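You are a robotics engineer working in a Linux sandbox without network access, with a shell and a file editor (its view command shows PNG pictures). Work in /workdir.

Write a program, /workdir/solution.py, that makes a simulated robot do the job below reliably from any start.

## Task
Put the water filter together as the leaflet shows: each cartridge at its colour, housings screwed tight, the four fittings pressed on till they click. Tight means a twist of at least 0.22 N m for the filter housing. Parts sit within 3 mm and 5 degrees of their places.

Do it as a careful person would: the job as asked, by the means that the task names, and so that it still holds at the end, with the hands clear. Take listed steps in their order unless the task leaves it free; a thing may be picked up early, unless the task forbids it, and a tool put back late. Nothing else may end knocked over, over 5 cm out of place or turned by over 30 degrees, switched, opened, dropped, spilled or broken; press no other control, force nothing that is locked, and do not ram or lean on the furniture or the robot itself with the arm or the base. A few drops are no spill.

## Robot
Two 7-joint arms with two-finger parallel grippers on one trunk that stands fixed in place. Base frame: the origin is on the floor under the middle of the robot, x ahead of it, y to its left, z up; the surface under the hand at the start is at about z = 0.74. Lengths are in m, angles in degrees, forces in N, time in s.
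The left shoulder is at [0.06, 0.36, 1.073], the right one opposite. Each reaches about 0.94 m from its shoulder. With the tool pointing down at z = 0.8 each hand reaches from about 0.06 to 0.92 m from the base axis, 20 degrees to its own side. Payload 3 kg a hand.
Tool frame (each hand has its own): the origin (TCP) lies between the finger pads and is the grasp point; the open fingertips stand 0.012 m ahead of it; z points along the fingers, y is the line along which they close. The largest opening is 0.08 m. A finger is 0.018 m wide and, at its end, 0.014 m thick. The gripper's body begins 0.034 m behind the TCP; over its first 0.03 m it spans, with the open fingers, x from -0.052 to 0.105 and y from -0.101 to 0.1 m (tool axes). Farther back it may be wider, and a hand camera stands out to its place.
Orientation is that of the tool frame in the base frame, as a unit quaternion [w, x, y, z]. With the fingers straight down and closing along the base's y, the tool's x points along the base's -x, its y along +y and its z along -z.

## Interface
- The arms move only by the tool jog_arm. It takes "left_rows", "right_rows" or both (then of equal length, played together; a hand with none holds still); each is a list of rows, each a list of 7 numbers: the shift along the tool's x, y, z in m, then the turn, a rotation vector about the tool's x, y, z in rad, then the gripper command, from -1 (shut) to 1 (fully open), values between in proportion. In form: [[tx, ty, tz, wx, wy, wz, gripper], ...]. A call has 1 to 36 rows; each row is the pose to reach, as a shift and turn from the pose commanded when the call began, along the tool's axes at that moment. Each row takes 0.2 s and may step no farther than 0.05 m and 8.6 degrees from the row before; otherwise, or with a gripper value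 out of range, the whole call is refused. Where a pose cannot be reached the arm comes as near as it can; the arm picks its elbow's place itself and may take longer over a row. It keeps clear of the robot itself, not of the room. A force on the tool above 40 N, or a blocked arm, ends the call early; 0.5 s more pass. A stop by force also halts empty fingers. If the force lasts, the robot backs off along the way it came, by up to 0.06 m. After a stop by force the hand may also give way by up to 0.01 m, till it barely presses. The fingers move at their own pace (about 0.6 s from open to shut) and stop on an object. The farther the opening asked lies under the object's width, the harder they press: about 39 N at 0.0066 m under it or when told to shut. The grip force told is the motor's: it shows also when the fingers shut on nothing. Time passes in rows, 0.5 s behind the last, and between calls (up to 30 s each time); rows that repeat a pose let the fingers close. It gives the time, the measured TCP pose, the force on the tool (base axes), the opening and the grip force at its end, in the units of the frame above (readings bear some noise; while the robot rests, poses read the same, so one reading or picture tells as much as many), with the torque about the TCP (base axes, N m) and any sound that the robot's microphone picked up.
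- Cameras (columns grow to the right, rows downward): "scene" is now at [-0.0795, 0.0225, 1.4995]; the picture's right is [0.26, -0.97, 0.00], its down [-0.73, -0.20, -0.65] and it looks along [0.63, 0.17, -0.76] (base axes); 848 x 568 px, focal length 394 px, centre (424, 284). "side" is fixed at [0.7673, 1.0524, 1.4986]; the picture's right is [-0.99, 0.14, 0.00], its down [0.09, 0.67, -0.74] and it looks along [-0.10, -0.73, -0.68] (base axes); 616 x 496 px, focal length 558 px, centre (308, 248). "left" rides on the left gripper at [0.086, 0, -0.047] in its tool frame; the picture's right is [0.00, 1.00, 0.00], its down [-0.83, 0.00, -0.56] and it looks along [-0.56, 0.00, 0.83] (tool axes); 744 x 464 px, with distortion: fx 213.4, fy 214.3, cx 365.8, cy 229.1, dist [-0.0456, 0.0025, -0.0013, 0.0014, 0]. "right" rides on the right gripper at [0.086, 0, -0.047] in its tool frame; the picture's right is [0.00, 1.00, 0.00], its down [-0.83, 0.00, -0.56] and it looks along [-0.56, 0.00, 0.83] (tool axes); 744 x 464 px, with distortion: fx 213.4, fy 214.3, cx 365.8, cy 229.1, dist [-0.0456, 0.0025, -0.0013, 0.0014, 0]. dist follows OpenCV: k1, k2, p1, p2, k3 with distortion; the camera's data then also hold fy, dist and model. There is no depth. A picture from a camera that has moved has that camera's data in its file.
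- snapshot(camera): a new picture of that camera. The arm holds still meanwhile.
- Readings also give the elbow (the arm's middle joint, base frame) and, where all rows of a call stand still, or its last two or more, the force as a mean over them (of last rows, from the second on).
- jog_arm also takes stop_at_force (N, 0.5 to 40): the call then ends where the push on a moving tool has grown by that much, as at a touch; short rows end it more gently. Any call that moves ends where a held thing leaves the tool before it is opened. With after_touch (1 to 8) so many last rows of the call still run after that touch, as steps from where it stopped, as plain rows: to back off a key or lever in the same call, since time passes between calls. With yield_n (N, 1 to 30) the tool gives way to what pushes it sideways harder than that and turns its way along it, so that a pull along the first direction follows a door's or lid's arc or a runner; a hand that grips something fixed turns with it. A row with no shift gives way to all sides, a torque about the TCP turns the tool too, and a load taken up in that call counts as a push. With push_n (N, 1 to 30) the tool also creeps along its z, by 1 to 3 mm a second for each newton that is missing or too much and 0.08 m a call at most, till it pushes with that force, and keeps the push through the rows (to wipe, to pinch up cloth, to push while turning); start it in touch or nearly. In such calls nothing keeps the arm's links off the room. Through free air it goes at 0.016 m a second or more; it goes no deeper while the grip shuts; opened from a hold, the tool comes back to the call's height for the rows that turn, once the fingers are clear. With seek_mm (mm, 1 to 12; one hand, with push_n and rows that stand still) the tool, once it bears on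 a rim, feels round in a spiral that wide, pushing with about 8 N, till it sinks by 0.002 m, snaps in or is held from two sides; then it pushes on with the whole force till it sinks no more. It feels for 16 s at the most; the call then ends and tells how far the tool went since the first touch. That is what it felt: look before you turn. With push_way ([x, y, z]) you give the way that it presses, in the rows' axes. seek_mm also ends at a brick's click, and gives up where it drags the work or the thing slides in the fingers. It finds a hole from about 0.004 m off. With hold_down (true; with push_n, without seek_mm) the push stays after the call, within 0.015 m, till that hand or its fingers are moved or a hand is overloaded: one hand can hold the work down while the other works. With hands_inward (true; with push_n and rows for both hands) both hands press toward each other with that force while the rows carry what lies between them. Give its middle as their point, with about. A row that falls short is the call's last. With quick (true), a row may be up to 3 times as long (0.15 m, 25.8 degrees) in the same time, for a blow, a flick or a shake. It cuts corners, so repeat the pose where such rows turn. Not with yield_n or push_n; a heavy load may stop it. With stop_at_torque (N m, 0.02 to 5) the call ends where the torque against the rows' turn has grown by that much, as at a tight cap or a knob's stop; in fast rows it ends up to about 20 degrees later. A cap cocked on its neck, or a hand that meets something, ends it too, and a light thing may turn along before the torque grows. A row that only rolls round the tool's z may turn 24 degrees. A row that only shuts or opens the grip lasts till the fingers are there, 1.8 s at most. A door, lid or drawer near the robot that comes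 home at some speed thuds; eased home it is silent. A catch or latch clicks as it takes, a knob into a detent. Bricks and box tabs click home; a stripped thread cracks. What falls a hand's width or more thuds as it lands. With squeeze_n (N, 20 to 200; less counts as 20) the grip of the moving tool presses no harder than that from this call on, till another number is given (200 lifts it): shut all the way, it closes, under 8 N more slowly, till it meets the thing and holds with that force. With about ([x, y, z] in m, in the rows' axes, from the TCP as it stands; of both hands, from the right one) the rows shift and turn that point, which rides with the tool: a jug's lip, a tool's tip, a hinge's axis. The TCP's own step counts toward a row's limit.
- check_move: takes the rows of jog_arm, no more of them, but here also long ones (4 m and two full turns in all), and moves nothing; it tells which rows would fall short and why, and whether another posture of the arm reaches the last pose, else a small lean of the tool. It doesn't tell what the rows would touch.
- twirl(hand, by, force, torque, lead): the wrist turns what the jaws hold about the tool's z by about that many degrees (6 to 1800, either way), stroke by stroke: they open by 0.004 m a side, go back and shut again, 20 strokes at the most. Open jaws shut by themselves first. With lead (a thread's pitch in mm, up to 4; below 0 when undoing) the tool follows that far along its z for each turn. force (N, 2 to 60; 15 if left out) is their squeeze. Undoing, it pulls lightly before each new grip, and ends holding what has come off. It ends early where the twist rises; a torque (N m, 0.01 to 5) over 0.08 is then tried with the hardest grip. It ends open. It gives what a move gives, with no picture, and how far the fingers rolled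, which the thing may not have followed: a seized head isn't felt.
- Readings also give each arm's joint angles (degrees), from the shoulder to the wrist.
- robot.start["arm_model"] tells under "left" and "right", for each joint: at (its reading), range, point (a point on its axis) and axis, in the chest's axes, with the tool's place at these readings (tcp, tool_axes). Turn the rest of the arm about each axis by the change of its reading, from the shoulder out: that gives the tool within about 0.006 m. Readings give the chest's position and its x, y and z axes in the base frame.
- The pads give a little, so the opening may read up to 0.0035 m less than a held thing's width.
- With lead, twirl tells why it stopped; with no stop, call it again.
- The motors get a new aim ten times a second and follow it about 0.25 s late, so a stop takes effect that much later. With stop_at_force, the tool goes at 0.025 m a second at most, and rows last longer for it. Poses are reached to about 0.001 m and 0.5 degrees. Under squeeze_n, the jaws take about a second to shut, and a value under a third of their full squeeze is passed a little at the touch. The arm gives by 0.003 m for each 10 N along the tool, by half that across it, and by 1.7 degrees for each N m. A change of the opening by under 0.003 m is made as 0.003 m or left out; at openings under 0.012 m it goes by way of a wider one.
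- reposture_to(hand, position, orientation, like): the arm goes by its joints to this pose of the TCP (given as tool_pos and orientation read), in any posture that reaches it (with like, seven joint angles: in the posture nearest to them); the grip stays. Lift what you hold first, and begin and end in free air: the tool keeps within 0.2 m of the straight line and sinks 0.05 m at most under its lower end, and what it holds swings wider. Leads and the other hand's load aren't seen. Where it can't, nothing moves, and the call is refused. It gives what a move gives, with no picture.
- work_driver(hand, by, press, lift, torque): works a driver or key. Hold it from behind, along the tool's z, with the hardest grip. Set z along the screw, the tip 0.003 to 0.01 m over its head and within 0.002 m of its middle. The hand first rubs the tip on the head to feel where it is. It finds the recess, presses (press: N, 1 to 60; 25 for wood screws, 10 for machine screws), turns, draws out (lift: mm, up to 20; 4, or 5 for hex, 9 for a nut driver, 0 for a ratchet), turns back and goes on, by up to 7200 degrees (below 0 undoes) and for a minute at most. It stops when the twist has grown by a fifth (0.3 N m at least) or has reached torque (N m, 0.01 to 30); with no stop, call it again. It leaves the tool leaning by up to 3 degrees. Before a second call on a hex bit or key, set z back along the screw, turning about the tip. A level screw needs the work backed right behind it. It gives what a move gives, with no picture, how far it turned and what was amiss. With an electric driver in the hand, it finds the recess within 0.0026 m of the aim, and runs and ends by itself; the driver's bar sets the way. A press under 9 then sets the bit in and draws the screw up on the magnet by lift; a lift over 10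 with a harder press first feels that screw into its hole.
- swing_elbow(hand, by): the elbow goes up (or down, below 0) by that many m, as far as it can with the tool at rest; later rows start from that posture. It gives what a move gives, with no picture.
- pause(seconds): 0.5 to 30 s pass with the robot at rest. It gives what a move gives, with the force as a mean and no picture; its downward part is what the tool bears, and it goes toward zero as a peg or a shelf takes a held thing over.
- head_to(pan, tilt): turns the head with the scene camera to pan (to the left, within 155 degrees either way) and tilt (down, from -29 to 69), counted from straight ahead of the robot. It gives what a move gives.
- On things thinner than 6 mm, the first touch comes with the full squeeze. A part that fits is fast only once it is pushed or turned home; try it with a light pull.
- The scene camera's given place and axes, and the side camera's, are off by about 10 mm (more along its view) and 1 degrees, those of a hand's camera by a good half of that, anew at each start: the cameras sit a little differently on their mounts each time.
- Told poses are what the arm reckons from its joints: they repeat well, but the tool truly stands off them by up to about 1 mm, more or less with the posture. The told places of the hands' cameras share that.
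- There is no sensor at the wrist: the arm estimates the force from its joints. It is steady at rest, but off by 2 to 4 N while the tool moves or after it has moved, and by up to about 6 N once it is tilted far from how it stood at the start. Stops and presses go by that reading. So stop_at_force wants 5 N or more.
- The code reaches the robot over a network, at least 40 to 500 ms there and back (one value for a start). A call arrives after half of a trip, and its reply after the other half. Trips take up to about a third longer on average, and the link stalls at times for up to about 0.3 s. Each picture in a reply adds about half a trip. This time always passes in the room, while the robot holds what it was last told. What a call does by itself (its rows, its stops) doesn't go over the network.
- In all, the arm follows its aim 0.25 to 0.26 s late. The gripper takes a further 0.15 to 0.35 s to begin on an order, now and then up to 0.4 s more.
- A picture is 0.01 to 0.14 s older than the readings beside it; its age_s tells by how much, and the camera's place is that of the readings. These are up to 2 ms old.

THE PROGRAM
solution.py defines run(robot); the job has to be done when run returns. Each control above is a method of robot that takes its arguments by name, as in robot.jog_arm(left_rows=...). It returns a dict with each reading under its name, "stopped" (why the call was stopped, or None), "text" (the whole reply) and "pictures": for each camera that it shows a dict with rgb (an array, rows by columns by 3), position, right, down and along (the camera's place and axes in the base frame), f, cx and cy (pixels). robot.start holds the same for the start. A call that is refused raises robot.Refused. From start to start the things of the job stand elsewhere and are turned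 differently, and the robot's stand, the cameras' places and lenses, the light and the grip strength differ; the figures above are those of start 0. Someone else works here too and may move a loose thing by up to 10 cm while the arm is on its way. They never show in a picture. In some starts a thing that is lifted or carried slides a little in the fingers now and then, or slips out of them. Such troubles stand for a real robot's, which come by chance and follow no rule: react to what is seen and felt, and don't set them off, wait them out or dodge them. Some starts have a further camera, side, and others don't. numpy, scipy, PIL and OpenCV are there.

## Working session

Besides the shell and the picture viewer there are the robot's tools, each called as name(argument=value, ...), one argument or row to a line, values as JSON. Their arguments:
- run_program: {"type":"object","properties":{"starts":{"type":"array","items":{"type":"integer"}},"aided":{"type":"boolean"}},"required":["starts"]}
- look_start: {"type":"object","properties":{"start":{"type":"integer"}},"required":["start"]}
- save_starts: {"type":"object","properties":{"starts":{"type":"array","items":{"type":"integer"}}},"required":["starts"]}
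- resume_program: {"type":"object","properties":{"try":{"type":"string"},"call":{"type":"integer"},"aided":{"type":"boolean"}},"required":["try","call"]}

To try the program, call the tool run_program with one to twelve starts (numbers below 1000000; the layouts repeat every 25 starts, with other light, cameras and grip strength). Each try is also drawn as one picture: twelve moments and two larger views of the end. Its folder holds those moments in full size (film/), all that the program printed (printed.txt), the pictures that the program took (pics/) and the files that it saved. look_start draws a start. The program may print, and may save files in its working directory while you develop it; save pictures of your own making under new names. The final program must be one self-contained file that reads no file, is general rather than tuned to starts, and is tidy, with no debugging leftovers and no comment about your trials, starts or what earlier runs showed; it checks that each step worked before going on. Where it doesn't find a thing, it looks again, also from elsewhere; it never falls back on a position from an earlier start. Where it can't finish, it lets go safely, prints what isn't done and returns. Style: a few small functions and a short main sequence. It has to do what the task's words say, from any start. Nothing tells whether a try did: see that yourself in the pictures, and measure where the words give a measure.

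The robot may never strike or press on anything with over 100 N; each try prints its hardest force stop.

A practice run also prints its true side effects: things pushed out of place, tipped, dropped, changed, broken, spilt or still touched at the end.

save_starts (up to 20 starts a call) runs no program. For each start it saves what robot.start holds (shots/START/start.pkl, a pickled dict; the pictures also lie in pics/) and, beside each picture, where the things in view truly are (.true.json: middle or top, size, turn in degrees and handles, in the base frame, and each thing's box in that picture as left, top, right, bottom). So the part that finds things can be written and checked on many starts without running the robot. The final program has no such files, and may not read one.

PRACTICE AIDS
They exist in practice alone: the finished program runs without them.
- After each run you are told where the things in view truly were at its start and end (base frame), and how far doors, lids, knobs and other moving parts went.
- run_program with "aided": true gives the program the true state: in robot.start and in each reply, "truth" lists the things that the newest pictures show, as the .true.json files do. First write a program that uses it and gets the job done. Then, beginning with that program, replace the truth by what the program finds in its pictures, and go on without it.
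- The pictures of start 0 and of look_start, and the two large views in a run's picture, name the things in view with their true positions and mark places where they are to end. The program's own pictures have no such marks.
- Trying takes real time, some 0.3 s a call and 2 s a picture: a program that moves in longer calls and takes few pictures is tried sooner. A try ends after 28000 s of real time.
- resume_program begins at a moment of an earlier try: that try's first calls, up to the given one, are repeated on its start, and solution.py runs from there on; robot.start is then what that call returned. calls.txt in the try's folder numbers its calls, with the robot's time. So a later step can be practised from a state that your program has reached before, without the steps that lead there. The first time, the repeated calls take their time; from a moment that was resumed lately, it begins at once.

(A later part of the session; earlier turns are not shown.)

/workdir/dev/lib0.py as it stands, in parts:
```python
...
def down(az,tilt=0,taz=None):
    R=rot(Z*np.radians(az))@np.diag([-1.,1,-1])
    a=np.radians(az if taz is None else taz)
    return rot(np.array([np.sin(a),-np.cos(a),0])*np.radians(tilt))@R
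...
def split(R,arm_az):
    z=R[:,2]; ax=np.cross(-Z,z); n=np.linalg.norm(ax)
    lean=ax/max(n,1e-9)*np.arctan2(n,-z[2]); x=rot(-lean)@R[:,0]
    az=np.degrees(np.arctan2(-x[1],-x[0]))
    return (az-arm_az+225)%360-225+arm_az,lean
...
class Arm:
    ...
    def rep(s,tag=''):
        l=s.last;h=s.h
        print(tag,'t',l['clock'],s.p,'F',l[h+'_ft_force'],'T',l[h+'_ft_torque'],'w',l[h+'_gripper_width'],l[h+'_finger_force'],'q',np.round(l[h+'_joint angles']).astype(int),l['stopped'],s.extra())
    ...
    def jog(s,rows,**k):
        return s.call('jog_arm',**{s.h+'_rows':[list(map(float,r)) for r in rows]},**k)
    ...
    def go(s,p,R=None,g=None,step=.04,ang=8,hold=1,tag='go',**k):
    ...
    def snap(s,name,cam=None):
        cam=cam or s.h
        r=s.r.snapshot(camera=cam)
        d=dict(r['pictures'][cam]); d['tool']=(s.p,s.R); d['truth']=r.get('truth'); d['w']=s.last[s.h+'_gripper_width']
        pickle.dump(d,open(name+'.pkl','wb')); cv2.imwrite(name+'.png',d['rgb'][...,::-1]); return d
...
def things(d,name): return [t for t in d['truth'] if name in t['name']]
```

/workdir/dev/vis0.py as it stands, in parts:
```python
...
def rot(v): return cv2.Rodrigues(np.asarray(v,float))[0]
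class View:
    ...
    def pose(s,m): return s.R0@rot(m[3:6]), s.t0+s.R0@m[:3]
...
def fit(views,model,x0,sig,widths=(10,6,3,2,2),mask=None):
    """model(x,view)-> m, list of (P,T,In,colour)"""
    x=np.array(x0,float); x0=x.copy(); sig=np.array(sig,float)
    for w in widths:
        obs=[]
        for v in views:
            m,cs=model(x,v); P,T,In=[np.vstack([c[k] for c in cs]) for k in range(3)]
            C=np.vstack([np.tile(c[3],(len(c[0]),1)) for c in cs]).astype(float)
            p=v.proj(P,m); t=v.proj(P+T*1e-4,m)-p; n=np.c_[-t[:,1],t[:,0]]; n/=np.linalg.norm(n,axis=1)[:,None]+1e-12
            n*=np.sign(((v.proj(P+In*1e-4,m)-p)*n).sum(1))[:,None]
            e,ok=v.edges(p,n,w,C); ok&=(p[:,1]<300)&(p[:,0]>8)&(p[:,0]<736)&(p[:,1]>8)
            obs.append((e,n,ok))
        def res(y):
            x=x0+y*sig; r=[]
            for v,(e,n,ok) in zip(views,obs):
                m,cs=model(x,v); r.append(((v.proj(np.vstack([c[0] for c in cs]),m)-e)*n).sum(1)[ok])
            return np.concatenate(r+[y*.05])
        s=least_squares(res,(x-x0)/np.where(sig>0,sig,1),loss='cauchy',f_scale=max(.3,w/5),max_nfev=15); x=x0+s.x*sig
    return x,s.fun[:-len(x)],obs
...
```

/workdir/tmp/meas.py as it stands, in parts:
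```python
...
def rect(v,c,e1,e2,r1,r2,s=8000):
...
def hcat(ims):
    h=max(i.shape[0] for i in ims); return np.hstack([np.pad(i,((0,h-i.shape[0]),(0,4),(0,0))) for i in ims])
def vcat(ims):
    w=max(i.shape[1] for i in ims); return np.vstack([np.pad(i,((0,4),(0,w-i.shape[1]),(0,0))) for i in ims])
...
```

View /workdir/tmp/a.png

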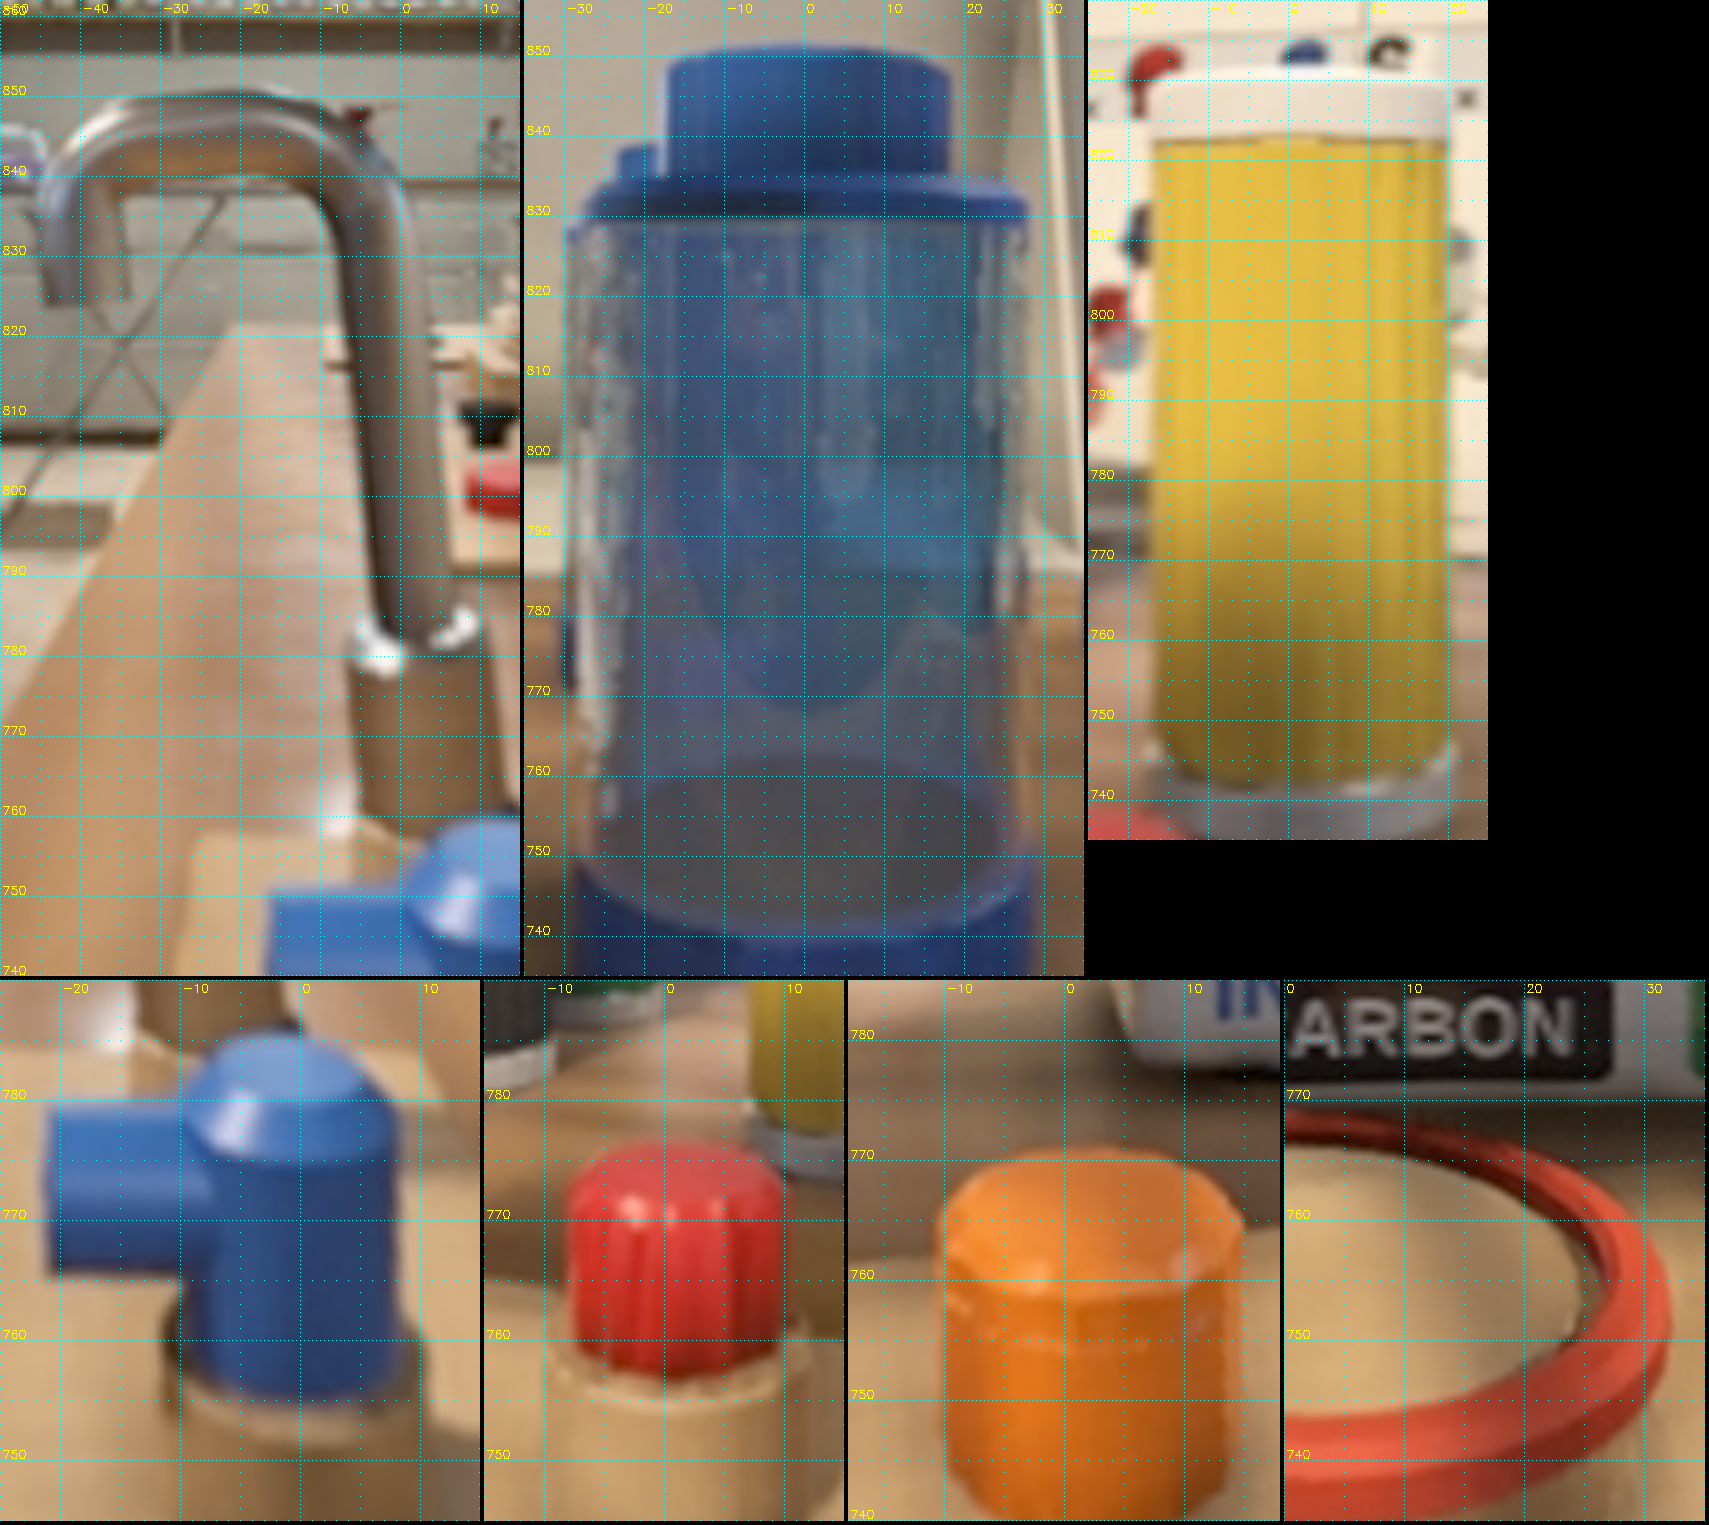

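```bash
cd /workdir; cat >> dev/lib0.py <<'E'
BO=np.array([.65848,.29446,0]); BY=.7543; BA=np.array([np.cos(BY),np.sin(BY),0]); BB=np.cross(Z,BA)
def bp(a,b,z): return BO+a*BA+b*BB+z*Z
def op(w): return w/.04-1
def fine(L,p,R,**k):
    L.go(p,R,hold=2,**k); L.go(p,R,hold=1,tag='  fine')
def tr(d,name):
    for t in things(d,name): print('   TRUTH',t['name'],t['centre'],t['size'],t['yaw'],t['tilt'],t['foot_top_z'])
E
cat > dev/e4.py <<'E'
def run(robot):
    L=Arm(robot,'left'); Rr=Arm(robot,'right')
    Rr.go(np.array([.35,-.40,1.10]),down(0))
    seals=[(.642,.465),(.592,.402),(.543,.340)]
    for i,(s,w) in enumerate(zip(seals,(.055,.053,.050))):
        R=down(-45)
        L.go(np.array([*s,.83]),R,g=op(.067))
        fine(L,np.array([*s,.7685]),R,step=.02); L.snap(f's{i}a')
        L.go(L.p,R,g=op(w),hold=5,tag='close'); L.snap(f's{i}b')
        L.go(L.p+Z*.06,R,step=.02); tr(L.snap(f's{i}c'),'seal')
        fine(L,bp(.088*(1-i),0,.806),R,step=.03); tr(L.snap(f's{i}d'),'seal')
        L.go(bp(.088*(1-i),0,.787),R,step=.004,stop_at_force=6); tr(L.snap(f's{i}e'),'seal')
        L.go(L.p,R,g=op(.066),hold=3,tag='open')
        L.go(L.p+Z*.05,R); tr(L.snap(f's{i}f'),'seal')
E
cat dev/lib0.py dev/e4.py > solution.py
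```

```text
(no output)
```

run_program(
  starts=[3],
  aided=true,
)

```text
start 3: the program ran to its end; ended at 54 s after 49 calls; force stops 0; side effects: none; picture: runs/008_start3/film.png
truly, at the start (base frame, m): filter base middle [0.657, 0.292, 0.765], turned -137.0 degrees; housing seal middle [0.641, 0.465, 0.758], turned -129.0 degrees; sediment cartridge middle [0.825, 0.506, 0.785], turned -142.0 degrees; housing seal middle [0.591, 0.402, 0.758], turned -129.0 degrees; carbon cartridge middle [0.894, 0.563, 0.785], turned -148.0 degrees; housing seal middle [0.542, 0.34, 0.758], turned -129.0 degrees; mineral cartridge middle [0.942, 0.522, 0.785], turned -149.0 degrees; filter housing middle [0.513, 0.091, 0.794], turned -153.0 degrees; filter housing middle [0.424, 0.155, 0.794], turned -162.0 degrees; filter housing middle [0.441, 0.004, 0.794], turned -133.0 degrees; spout middle [0.792, 0.672, 0.801], turned -130.0 degrees; tap knob middle [0.702, 0.533, 0.758], turned -130.0 degrees; inlet elbow middle [0.764, 0.617, 0.766], turned -130.0 degrees; drain stopper middle [0.734, 0.571, 0.762], turned -130.0 degrees; feeder leaflet middle [0.651, -0.015, 0.873], turned 45.0 degrees; seal board middle [0.592, 0.402, 0.749], turned -128.0 degrees
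truly, at the end (base frame, m): filter base middle [0.657, 0.292, 0.765], turned -137.0 degrees; housing seal middle [0.723, 0.356, 0.786], turned -125.0 degrees; sediment cartridge middle [0.825, 0.506, 0.785], turned -142.0 degrees; housing seal middle [0.592, 0.404, 0.758], turned -122.0 degrees; carbon cartridge middle [0.894, 0.563, 0.785], turned -148.0 degrees; housing seal middle [0.543, 0.341, 0.758], turned -123.0 degrees; mineral cartridge middle [0.942, 0.522, 0.785], turned -149.0 degrees; filter housing middle [0.513, 0.091, 0.794], turned -153.0 degrees; filter housing middle [0.424, 0.155, 0.794], turned -162.0 degrees; filter housing middle [0.441, 0.004, 0.794], turned -133.0 degrees; spout middle [0.792, 0.672, 0.801], turned -130.0 degrees; tap knob middle [0.702, 0.533, 0.758], turned -130.0 degrees; inlet elbow middle [0.764, 0.617, 0.766], turned -130.0 degrees; drain stopper middle [0.734, 0.571, 0.762], turned -130.0 degrees; seal board middle [0.592, 0.403, 0.749], turned -128.0 degrees; feeder leaflet middle [0.651, -0.015, 0.873], turned 45.0 degrees
, -0.04, -0.01] w 0.0655 0.1 q [  2  26   0 138  -1  16 -42] None []
close err 0.0001 0.37 t 44.0 [0.5428 0.3399 0.7687] F [0.2, 1.5, 1.4] T [-0.29, -0.01, -0.05] w 0.0498 0.7 q [  2  26   0 138  -1  16 -42] None []
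go err 0.0003 0.12 t 45.6 [0.5428 0.3402 0.8287] F [1.1, 1.1, -1.6] T [-0.21, 0.12, -0.08] w 0.0496 0.0 q [  1  16   1 141  -1  23 -42] None []
   TRUTH housing seal [0.723, 0.356, 0.786] [0.057, 0.057, 0.004] -125.0 20 [0.773, 0.798]
   TRUTH housing seal [0.592, 0.404, 0.758] [0.057, 0.057, 0.004] -122.0 0 [0.756, 0.76]
   TRUTH housing seal [0.543, 0.341, 0.758] [0.057, 0.057, 0.004] -123.0 0 [0.756, 0.761]
   TRUTH seal board [0.592, 0.403, 0.749] [0.23, 0.07, 0.018] -128.0 0 [0.74, 0.758]
go err 0.0010 0.18 t 47.8 [0.5949 0.2335 0.8064] F [0.7, -0.4, 1.1] T [-0.06, -0.08, -0.14] w 0.0496 0.0 q [ 10  26   2 127  -3  27 -30] None []
  fine err 0.0007 0.16 t 48.9 [0.5941 0.2348 0.8062] F [0.4, 1.4, 1.2] T [-0.29, 0.01, -0.03] w 0.0496 0.0 q [ 10  26   2 127  -3  26 -30] None []
   TRUTH housing seal [0.723, 0.356, 0.786] [0.057, 0.057, 0.004] -125.0 20 [0.773, 0.798]
   TRUTH housing seal [0.592, 0.404, 0.758] [0.057, 0.057, 0.004] -122.0 0 [0.756, 0.76]
   TRUTH housing seal [0.543, 0.341, 0.758] [0.057, 0.057, 0.004] -123.0 0 [0.756, 0.76]
   TRUTH seal board [0.592, 0.403, 0.749] [0.23, 0.07, 0.018] -128.0 0 [0.74, 0.758]
go err 0.0005 0.33 t 50.9 [0.5947 0.2345 0.7868] F [2.1, 2.3, 2.6] T [-0.17, 0.08, -0.01] w 0.0496 0.1 q [ 10  29   3 126  -3  25 -30] None []
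   TRUTH housing seal [0.723, 0.356, 0.786] [0.057, 0.057, 0.004] -125.0 20 [0.773, 0.798]
   TRUTH housing seal [0.592, 0.404, 0.758] [0.057, 0.057, 0.004] -122.0 0 [0.756, 0.76]
   TRUTH housing seal [0.543, 0.341, 0.758] [0.057, 0.057, 0.004] -123.0 0 [0.756, 0.76]
   TRUTH seal board [0.592, 0.403, 0.749] [0.23, 0.07, 0.018] -128.0 0 [0.74, 0.758]
open err 0.0002 0.12 t 52.5 [0.5945 0.2344 0.7867] F [1.4, 2.3, 1.2] T [-0.1, 0.06, -0.02] w 0.0655 0.0 q [ 11  29   2 126  -3  24 -30] None []
go err 0.0007 0.12 t 53.7 [0.5939 0.234  0.8368] F [1.6, 1.2, 2.3] T [-0.05, -0.02, -0.11] w 0.0655 0.2 q [ 10  22   3 128  -2  30 -30] None []
   TRUTH housing seal [0.723, 0.356, 0.786] [0.057, 0.057, 0.004] -125.0 20 [0.773, 0.798]
   TRUTH housing seal [0.592, 0.404, 0.758] [0.057, 0.057, 0.004] -122.0 0 [0.756, 0.76]
   TRUTH housing seal [0.543, 0.341, 0.758] [0.057, 0.057, 0.004] -123.0 0 [0.756, 0.76]
   TRUTH seal board [0.592, 0.403, 0.749] [0.23, 0.07, 0.018] -128.0 0 [0.74, 0.758]
```

```bash
cd /workdir; cat > tmp/mont.py <<'E'
import sys,cv2,numpy as np
# usage: mont.py dir cols scale y0,y1,x0,x1 names...
d,cols,k,crop=sys.argv[1],int(sys.argv[2]),float(sys.argv[3]),list(map(int,sys.argv[4].split(',')))
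ims=[]
for n in sys.argv[5:]:
    i=cv2.imread(f'{d}/{n}.png')
    if i is None: print('missing',n); continue
    if i.shape[0]==464: i=i[::-1,::-1]
    i=cv2.resize(i[crop[0]:crop[1],crop[2]:crop[3]],None,fx=k,fy=k,interpolation=cv2.INTER_CUBIC if k>1 else cv2.INTER_AREA).copy()
    cv2.putText(i,n,(4,16),0,.6,(0,255,255),2); ims.append(i)
h=max(i.shape[0] for i in ims);w=max(i.shape[1] for i in ims)
ims=[np.pad(i,((0,h-i.shape[0]),(0,w-i.shape[1]),(0,0))) for i in ims]
while len(ims)%cols: ims.append(ims[0]*0)
cv2.imwrite('/workdir/tmp/a.png',np.vstack([np.hstack(ims[i:i+cols]) for i in range(0,len(ims),cols)]))
E
grep -v TRUTH runs/008_start3/printed.txt | cut -c1-150 | head -22; python3 tmp/mont.py runs/008_start3 4 1.8 90,290,250,510 s0a s0b s0c s0d s0e s0f s1b s2b
```

```text
go err 0.0005 0.11 t 3.4 [ 0.3497 -0.3996  1.0998] F [0.4, 0.0, 0.3] T [-0.04, 0.01, 0.05] w 0.08 0.1 q [ 12 -52 -17 156 -14  75   5] None []
go err 0.0007 0.16 t 6.1 [0.6417 0.4656 0.8297] F [0.9, 0.2, 1.4] T [0.0, 0.01, -0.06] w 0.0671 0.0 q [ -9  28  -2 118   2  33 -57] None []
go err 0.0003 0.27 t 8.0 [0.642  0.465  0.7688] F [0.1, 2.1, 1.2] T [-0.26, -0.11, -0.13] w 0.0671 0.1 q [ -8  36  -2 116   1  27 -56] None []
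  fine err 0.0005 0.18 t 9.0 [0.6419 0.4653 0.7689] F [1.5, 1.2, 1.6] T [-0.09, 0.15, -0.02] w 0.0671 0.1 q [ -9  36  -1 116   2  27 -57] None []
close err 0.0001 0.18 t 11.0 [0.6419 0.4652 0.7689] F [1.5, 1.2, 1.7] T [-0.07, 0.13, -0.01] w 0.0553 1.0 q [ -9  36  -1 116   2  27 -57] None []
go err 0.0004 0.33 t 12.6 [0.6422 0.465  0.829 ] F [1.2, 1.6, 0.3] T [-0.18, 0.13, -0.1] w 0.0553 0.9 q [ -9  29  -2 118   1  34 -56] None []
go err 0.0008 0.49 t 14.8 [0.7227 0.3539 0.8058] F [0.7, 0.2, 1.7] T [-0.02, -0.08, -0.1] w 0.0553 0.6 q [  0  41   0 100   0  39 -45] None []
  fine err 0.0003 0.24 t 15.8 [0.7224 0.3548 0.8058] F [1.3, -0.3, 1.8] T [0.06, 0.0, -0.05] w 0.0553 0.5 q [  0  41   0 100   0  39 -45] None []
go err 0.0018 0.48 t 17.9 [0.7228 0.354  0.7886] F [1.4, 0.5, 4.9] T [-0.31, 0.2, -0.08] w 0.0557 2.5 q [  1  43   0 100   0  37 -44] None []
open err 0.0018 0.26 t 19.5 [0.7227 0.3553 0.7873] F [1.4, 1.8, 1.7] T [-0.13, 0.0, 0.0] w 0.0655 0.1 q [  0  43   0 100   0  38 -45] None []
go err 0.0010 0.34 t 20.7 [0.7224 0.3544 0.8372] F [0.1, 1.6, 0.4] T [-0.11, -0.05, -0.06] w 0.0655 0.0 q [  0  37   0 101   0  42 -44] None []
go err 0.0001 0.23 t 22.6 [0.5921 0.4019 0.83  ] F [0.7, 0.9, 1.4] T [-0.08, -0.14, -0.09] w 0.0655 0.1 q [ -4  22   0 130   0  28 -49] None []
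go err 0.0005 0.31 t 24.4 [0.5924 0.4022 0.7682] F [0.6, 1.5, 1.1] T [-0.24, -0.06, -0.01] w 0.0655 0.0 q [ -5  30   0 128   0  21 -50] None []
  fine err 0.0009 0.25 t 25.5 [0.5926 0.4014 0.7682] F [0.8, 2.6, 2.0] T [-0.29, 0.02, -0.12] w 0.0655 0.0 q [ -4  30   0 128   0  21 -49] None []
close err 0.0002 0.35 t 27.5 [0.5927 0.4016 0.7683] F [0.6, 3.0, 1.6] T [-0.3, -0.09, -0.15] w 0.0528 0.7 q [ -4  30   0 128   0  21 -49] None []
go err 0.0011 0.52 t 29.3 [0.5916 0.4016 0.8282] F [0.8, 0.7, 1.9] T [-0.04, 0.01, -0.07] w 0.0526 0.2 q [ -5  22   0 131   0  27 -49] None []
go err 0.0004 0.21 t 31.5 [0.6583 0.2945 0.8064] F [2.0, 1.3, 0.5] T [-0.11, 0.22, -0.09] w 0.0526 0.0 q [  6  33   1 115   0  32 -39] None []
  fine err 0.0006 0.21 t 32.5 [0.6582 0.2946 0.8065] F [2.0, 1.3, 0.5] T [-0.12, 0.23, -0.08] w 0.0526 0.0 q [  6  33   1 115   0  32 -39] None []
go err 0.0005 0.35 t 34.5 [0.6587 0.2947 0.7866] F [1.6, 2.0, 1.4] T [-0.2, 0.09, -0.12] w 0.0526 0.2 q [  6  35   0 114   0  30 -38] None []
open err 0.0000 0.21 t 36.1 [0.6587 0.2947 0.7866] F [1.0, 1.9, 1.1] T [-0.17, 0.01, -0.07] w 0.0655 0.1 q [  6  35   1 114  -1  30 -39] None []
go err 0.0005 0.21 t 37.3 [0.6585 0.2946 0.837 ] F [1.5, 1.6, 2.0] T [-0.15, -0.02, -0.07] w 0.0655 0.0 q [  5  29   1 116  -1  35 -38] None []
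go err 0.0011 0.57 t 39.1 [0.5429 0.339  0.8296] F [1.2, 1.3, 0.3] T [0.02, 0.04, -0.14] w 0.0655 0.0 q [  2  16   0 141  -1  24 -41] None []
```

View /workdir/tmp/a.png

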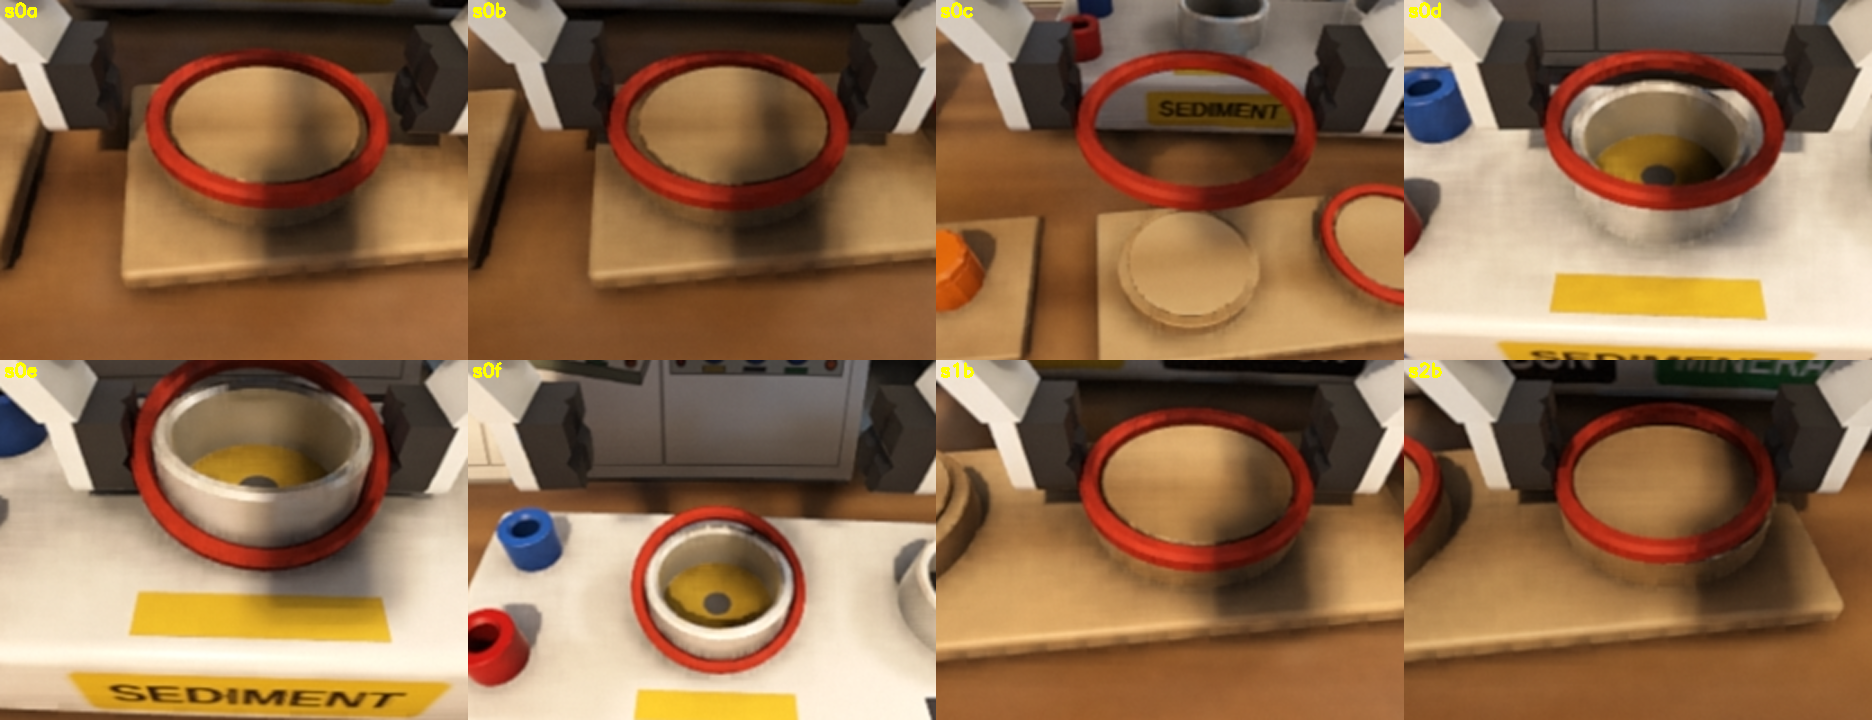

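```bash
cd /workdir; cat > tmp/ring.py <<'E'
import sys; sys.path.insert(0,'dev'); sys.path.insert(0,'tmp')
from vis0 import *
from meas import *
CAM=np.array([.0858,0,-.0478]); RC=np.array([[0,1,0],[-.8265,0,-.563],[-.563,0,.8265]]).T
def tool(v):
    R=v.R0@RC.T; return v.t0-R@CAM,R
def model(x,v):
    p,R=tool(v); a=np.linspace(0,2*np.pi,48,endpoint=False); Q=R@rot([x[3],x[4],0])
    C=p+R@x[:3]+np.c_[x[5]*np.cos(a),x[6]*np.sin(a),0*a]@Q.T; T=np.c_[-np.sin(a),np.cos(a),0*a]@Q.T
    n=np.cross(T,C-v.pose(M)[1]); n/=np.linalg.norm(n,axis=1)[:,None]
    return M,[(C+n*x[7],T,-n,(1,-1.2,-.2)),(C-n*x[7],T,n,(1,-1.2,-.2))]
if __name__=='__main__':
  for n in 's0a s0b s0c s0d s1a s1b s2a s2b'.split():
    v=View(f'runs/008_start3/{n}.pkl'); p,R=tool(v)
    x,res,_=fit([v],model,[0,0,p[2]-.7585 if n[2] in 'ab' else .0104,0,0,.026,.026,.00225],[.003,.003,1e-5,.1,.1,.002,.002,.0005],(6,4,3,2,2))
    print(n,p,x*1000,np.median(abs(res)),len(res))
  ims=[]
  for n,w in(('fing1',.04),('fing0',.02),('fing-1',0)):
    v=View(f'runs/007_start3/{n}.pkl'); p,R=tool(v); print(v.d['w'])
    ims.append(rect(v,p+R[:,0]*.009,R[:,1],-R[:,2],(w-.02,w+.02),(-.017,.015),14000))
  v=View(f'runs/007_start3/fing1.pkl'); p,R=tool(v)
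  ims2=[rect(v,p+R[:,1]*.04*s,R[:,0],-R[:,2],(-.02,.02),(-.017,.015),14000) for s in(1,-1)]
  ims2.append(rect(v,p+R[:,0]*.009,R[:,1],-R[:,2],(-.06,-.02),(-.017,.015),14000))
  cv2.imwrite('tmp/a.png',vcat([hcat(ims),hcat(ims2)]))
E
python3 tmp/ring.py
```

```text
s0a [0.6423 0.465  0.7688] [ -1.1381  -0.9939  10.2595  32.2267 240.1336  38.2225  25.4283   2.0757] 0.18728023987410836 39
s0b [0.6423 0.465  0.7688] [ -0.8764   0.6753  10.257   28.5427 242.4994  38.5085  25.0055   2.0998] 0.1376799075915538 38
s0c [0.6422 0.465  0.8289] [ -0.28     0.4321  10.4     12.0462 125.9753  32.2119  25.546    2.2273] 0.19287865597382728 38
s0d [0.7227 0.3547 0.8057] [  0.441    0.5008  10.3999  15.9785 169.3051  33.0118  25.2221   2.131 ] 0.13103424470814398 39
s1a [0.5927 0.4018 0.7679] [  0.2549  -0.8641   9.428   26.3949 163.6375  33.5471  25.6776   2.1598] 0.16731863277223974 39
s1b [0.5927 0.4017 0.768 ] [ -1.2212   0.679    9.5341  26.8932 206.6724  38.073   24.2389   2.1173] 0.14493289329788095 36
s2a [0.543  0.3398 0.7686] [ -0.9387  -1.1612  10.1286  17.1027 115.6659  32.2731  26.1647   2.2415] 0.22977212717804077 38
s2b [0.543  0.3397 0.7685] [ -2.8665   0.3485  10.0323  68.3965 212.2401  37.6544  23.0669   2.0984] 0.13369681241755058 34
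0.08
0.0401
0.0
```

View /workdir/tmp/a.png

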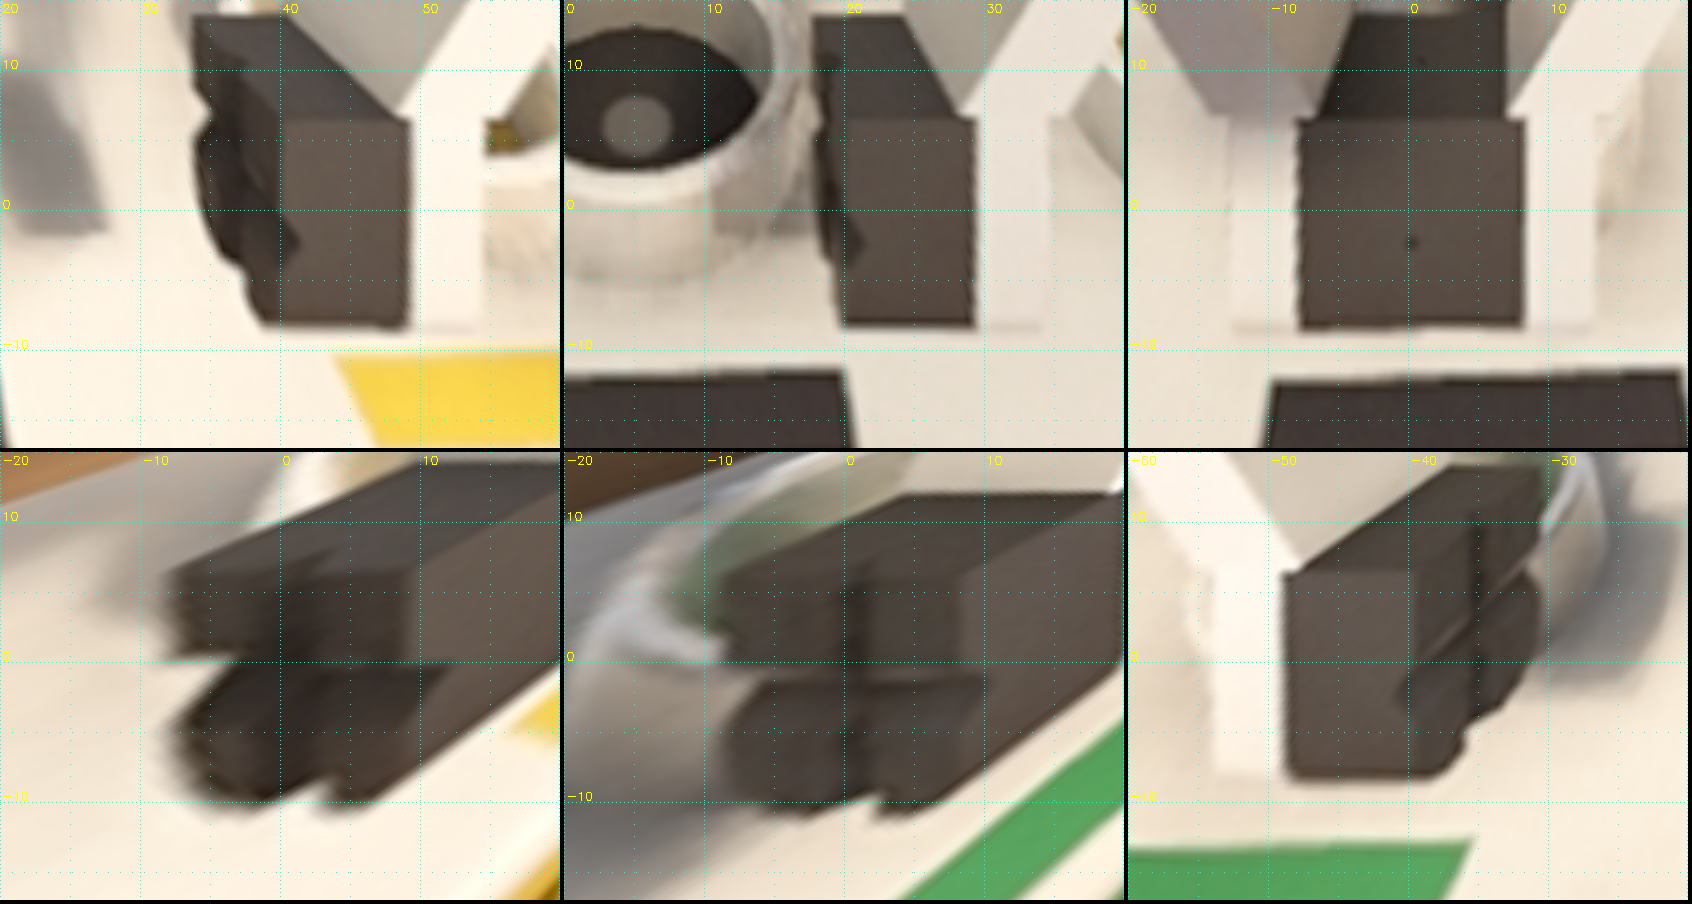

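```bash
cd /workdir; sed -i 's/ok&=(p\[:,1\]<300)/ok\&=((p[:,1]<300)|(abs(p[:,0]-355)<50))/' dev/vis0.py; python3 tmp/ring.py | head -8
cat > dev/e5.py <<'E'
def run(robot):
    L=Arm(robot,'left'); Rr=Arm(robot,'right')
    Rr.go(np.array([.35,-.40,1.10]),down(0))
    seals=[(.642,.465),(.592,.402),(.543,.340)]
    for i,(s,w,dx) in enumerate(zip(seals,(.0555,.056,.0555),(-.001,-.001,-.002))):
        R=down(-45)
        L.go(np.array([*s,.83]),R,g=op(.067))
        fine(L,np.array([*s,.7675]),R,step=.02)
        L.go(L.p,R,g=op(w),hold=5,tag='close')
        L.go(L.p+Z*.06,R,step=.02)
        fine(L,bp(.088*(1-i),dx,.806),R,step=.03); L.snap(f's{i}d')
        L.go(bp(.088*(1-i),dx,.787),R,step=.004,stop_at_force=6); L.snap(f's{i}e')
        L.go(L.p,R,g=op(.066),hold=3,tag='open')
        L.go(L.p+Z*.05,R); tr(L.snap(f's{i}f'),'seal')
    R=down(0,5)
    c=np.array([.826,.506,.820])
    L.go(c+Z*.08,R,g=1); fine(L,c,R,step=.02); L.snap('c0')
    L.go(c,R,g=-1,hold=5,squeeze_n=20,tag='close'); L.go(c+Z*.07,R); tr(L.snap('c1'),'sedi')
    R=down(-45,5)
    fine(L,bp(.088,0,.876),R); tr(L.snap('c2'),'sedi')
    L.go(bp(.088,0,.850),R,step=.004,stop_at_force=6); tr(L.snap('c3'),'sedi')
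    L.jog([[0,0,0,0,0,0,-1]]*5,push_n=10,seek_mm=4); L.rep('seek'); tr(L.snap('c4'),'sedi')
    L.go(L.p,R,g=1,hold=3); L.go(L.p+Z*.06,R); tr(L.snap('c5'),'sedi')
E
cat dev/lib0.py dev/e5.py > solution.py
```

```text
s0a [0.6423 0.465  0.7688] [ 0.5181 -1.3742 10.2596  8.8496 60.1477 28.5049 26.1366  2.3265] 0.22486391520931648 78
s0b [0.6423 0.465  0.7688] [ -1.271    0.4402  10.257   33.4646 173.8122  35.325   25.5581   2.2283] 0.23331388287585444 78
s0c [0.6422 0.465  0.8289] [ 1.8499  0.2534 10.4     2.309   6.3959 26.1123 25.6497  2.3748] 0.1191023871476457 79
s0d [0.7227 0.3547 0.8057] [  2.5094   0.1517  10.4001  -5.3299 -58.654   23.9456  25.8344   2.3871] 0.12945955015058308 76
s1a [0.5927 0.4018 0.7679] [ 1.6848 -1.0541  9.4281  5.9118 15.9011 26.8922 26.0773  2.329 ] 0.24117177348854774 78
s1b [0.5927 0.4017 0.768 ] [  0.188    0.3985   9.5341  26.9825 133.9758  32.964   24.2788   2.2761] 0.18554235666405475 79
s2a [0.543  0.3398 0.7686] [ 0.0001 -1.0085 10.1286  3.6511 89.7113 30.2581 26.1368  2.275 ] 0.22456940453586943 75
s2b [0.543  0.3397 0.7685] [  0.8822   0.2192  10.0325  31.0309 -89.5697  23.3529  23.7919   2.4677] 0.19357074618827919 77
```

run_program(
  starts=[3],
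  aided=true,
)

```text
start 3: the program ran to its end; ended at 88 s after 57 calls; force stops 0; side effects: none; picture: runs/009_start3/film.png
truly, at the start (base frame, m): filter base middle [0.657, 0.292, 0.765], turned -137.0 degrees; housing seal middle [0.641, 0.465, 0.758], turned -129.0 degrees; sediment cartridge middle [0.825, 0.506, 0.785], turned -142.0 degrees; housing seal middle [0.591, 0.402, 0.758], turned -129.0 degrees; carbon cartridge middle [0.894, 0.563, 0.785], turned -148.0 degrees; housing seal middle [0.542, 0.34, 0.758], turned -129.0 degrees; mineral cartridge middle [0.942, 0.522, 0.785], turned -149.0 degrees; filter housing middle [0.513, 0.091, 0.794], turned -153.0 degrees; filter housing middle [0.424, 0.155, 0.794], turned -162.0 degrees; filter housing middle [0.441, 0.004, 0.794], turned -133.0 degrees; spout middle [0.792, 0.672, 0.801], turned -130.0 degrees; tap knob middle [0.702, 0.533, 0.758], turned -130.0 degrees; inlet elbow middle [0.764, 0.617, 0.766], turned -130.0 degrees; drain stopper middle [0.734, 0.571, 0.762], turned -130.0 degrees; feeder leaflet middle [0.651, -0.015, 0.873], turned 45.0 degrees; seal board middle [0.592, 0.402, 0.749], turned -128.0 degrees
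truly, at the end (base frame, m): filter base middle [0.658, 0.292, 0.765], turned -137.0 degrees; housing seal middle [0.643, 0.467, 0.758], turned -126.0 degrees; sediment cartridge middle [0.727, 0.355, 0.82], turned 169.0 degrees; housing seal middle [0.662, 0.295, 0.788], turned -129.0 degrees; carbon cartridge middle [0.894, 0.563, 0.785], turned -148.0 degrees; housing seal middle [0.556, 0.32, 0.756], turned -123.0 degrees; mineral cartridge middle [0.942, 0.522, 0.785], turned -149.0 degrees; filter housing middle [0.513, 0.091, 0.794], turned -153.0 degrees; filter housing middle [0.424, 0.155, 0.794], turned -162.0 degrees; filter housing middle [0.441, 0.004, 0.794], turned -133.0 degrees; spout middle [0.792, 0.672, 0.801], turned -130.0 degrees; tap knob middle [0.702, 0.533, 0.758], turned -130.0 degrees; inlet elbow middle [0.764, 0.617, 0.766], turned -130.0 degrees; drain stopper middle [0.734, 0.571, 0.762], turned -130.0 degrees; seal board middle [0.594, 0.404, 0.749], turned -128.0 degrees; water filter leaflet middle [0.961, 0.298, 0.873], turned -135.0 degrees
UTH seal board [0.594, 0.404, 0.749] [0.23, 0.07, 0.018] -128.0 0 [0.74, 0.758]
go err 0.0014 0.26 t 55.8 [0.827  0.5051 0.9004] F [0.7, 0.0, 0.9] T [-0.13, -0.12, -0.25] w 0.08 0.0 q [ -5  51  -9  67  10  57 -16] None []
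go err 0.0004 0.26 t 57.8 [0.8256 0.5061 0.8201] F [2.2, 0.7, 2.1] T [-0.09, 0.23, -0.1] w 0.08 0.1 q [ -5  58  -8  67  10  50 -16] None []
  fine err 0.0004 0.37 t 58.8 [0.8263 0.5062 0.82  ] F [2.1, 2.3, 2.4] T [-0.35, 0.22, -0.1] w 0.08 0.1 q [ -5  58  -8  67  10  51 -15] None []
close err 0.0002 0.49 t 60.8 [0.8262 0.5061 0.8201] F [0.9, 2.5, 2.8] T [-0.28, 0.01, -0.07] w 0.0416 0.0 q [ -6  59  -8  66  10  51 -16] None []
go err 0.0009 0.23 t 62.0 [0.8259 0.5052 0.8905] F [1.0, 0.7, -0.2] T [0.02, -0.04, -0.07] w 0.0376 20.2 q [ -5  52  -9  68   9  56 -15] None []
   TRUTH sediment cartridge [0.825, 0.506, 0.855] [0.038, 0.038, 0.09] -142.0 0 [0.81, 0.9]
go err 0.0008 0.34 t 64.6 [0.7226 0.3555 0.8757] F [2.0, 1.3, 1.9] T [-0.1, 0.12, -0.14] w 0.0376 20.3 q [ -2  32   2 104   3  40 -48] None []
  fine err 0.0008 0.30 t 65.7 [0.722  0.3543 0.8756] F [1.7, 2.9, 1.5] T [-0.22, 0.08, -0.11] w 0.0376 20.4 q [ -2  32   2 105   4  40 -48] None []
   TRUTH sediment cartridge [0.722, 0.356, 0.84] [0.038, 0.038, 0.09] 173.0 0 [0.795, 0.885]
go err 0.0162 0.30 t 67.5 [0.7232 0.3543 0.8662] F [3.0, 0.9, 1.4] T [-0.16, 0.15, -0.18] w 0.0376 19.7 q [ -2  33   3 104   4  39 -48] stopped in row 5 (left hand): the force on the tool changed by as much as was asked; the commanded pose now lies on the row's line, as far along as the tool got ["stopped in row 5 (left hand): the force on the tool changed by as much as was asked; the commanded pose now lies on the row's line, as far along as the tool got"]
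   TRUTH sediment cartridge [0.723, 0.356, 0.831] [0.038, 0.038, 0.09] 173.0 0 [0.786, 0.876]
seek t 84.8 [0.729  0.3528 0.8499] F [1.2, 4.6, 6.5] T [-0.06, 0.25, -0.14] w 0.037 17.0 q [ -3  36   3 103   3  38 -48] None ['the left tool went since the first touch: [0.0057, -0.0014, -0.0161]']
   TRUTH sediment cartridge [0.727, 0.355, 0.82] [0.038, 0.038, 0.09] 169.0 2 [0.774, 0.865]
go err 0.0035 0.21 t 86.9 [0.7278 0.351  0.8472] F [1.8, -0.1, 1.7] T [-0.09, 0.13, -0.17] w 0.0796 0.0 q [ -2  36   3 103   3  38 -48] None []
go err 0.0003 0.31 t 88.1 [0.7281 0.3511 0.9073] F [1.7, 1.7, 2.4] T [-0.16, 0.1, -0.11] w 0.0796 0.1 q [ -3  30   3 102   3  44 -47] None []
   TRUTH sediment cartridge [0.727, 0.355, 0.82] [0.038, 0.038, 0.09] 169.0 2 [0.774, 0.865]
```

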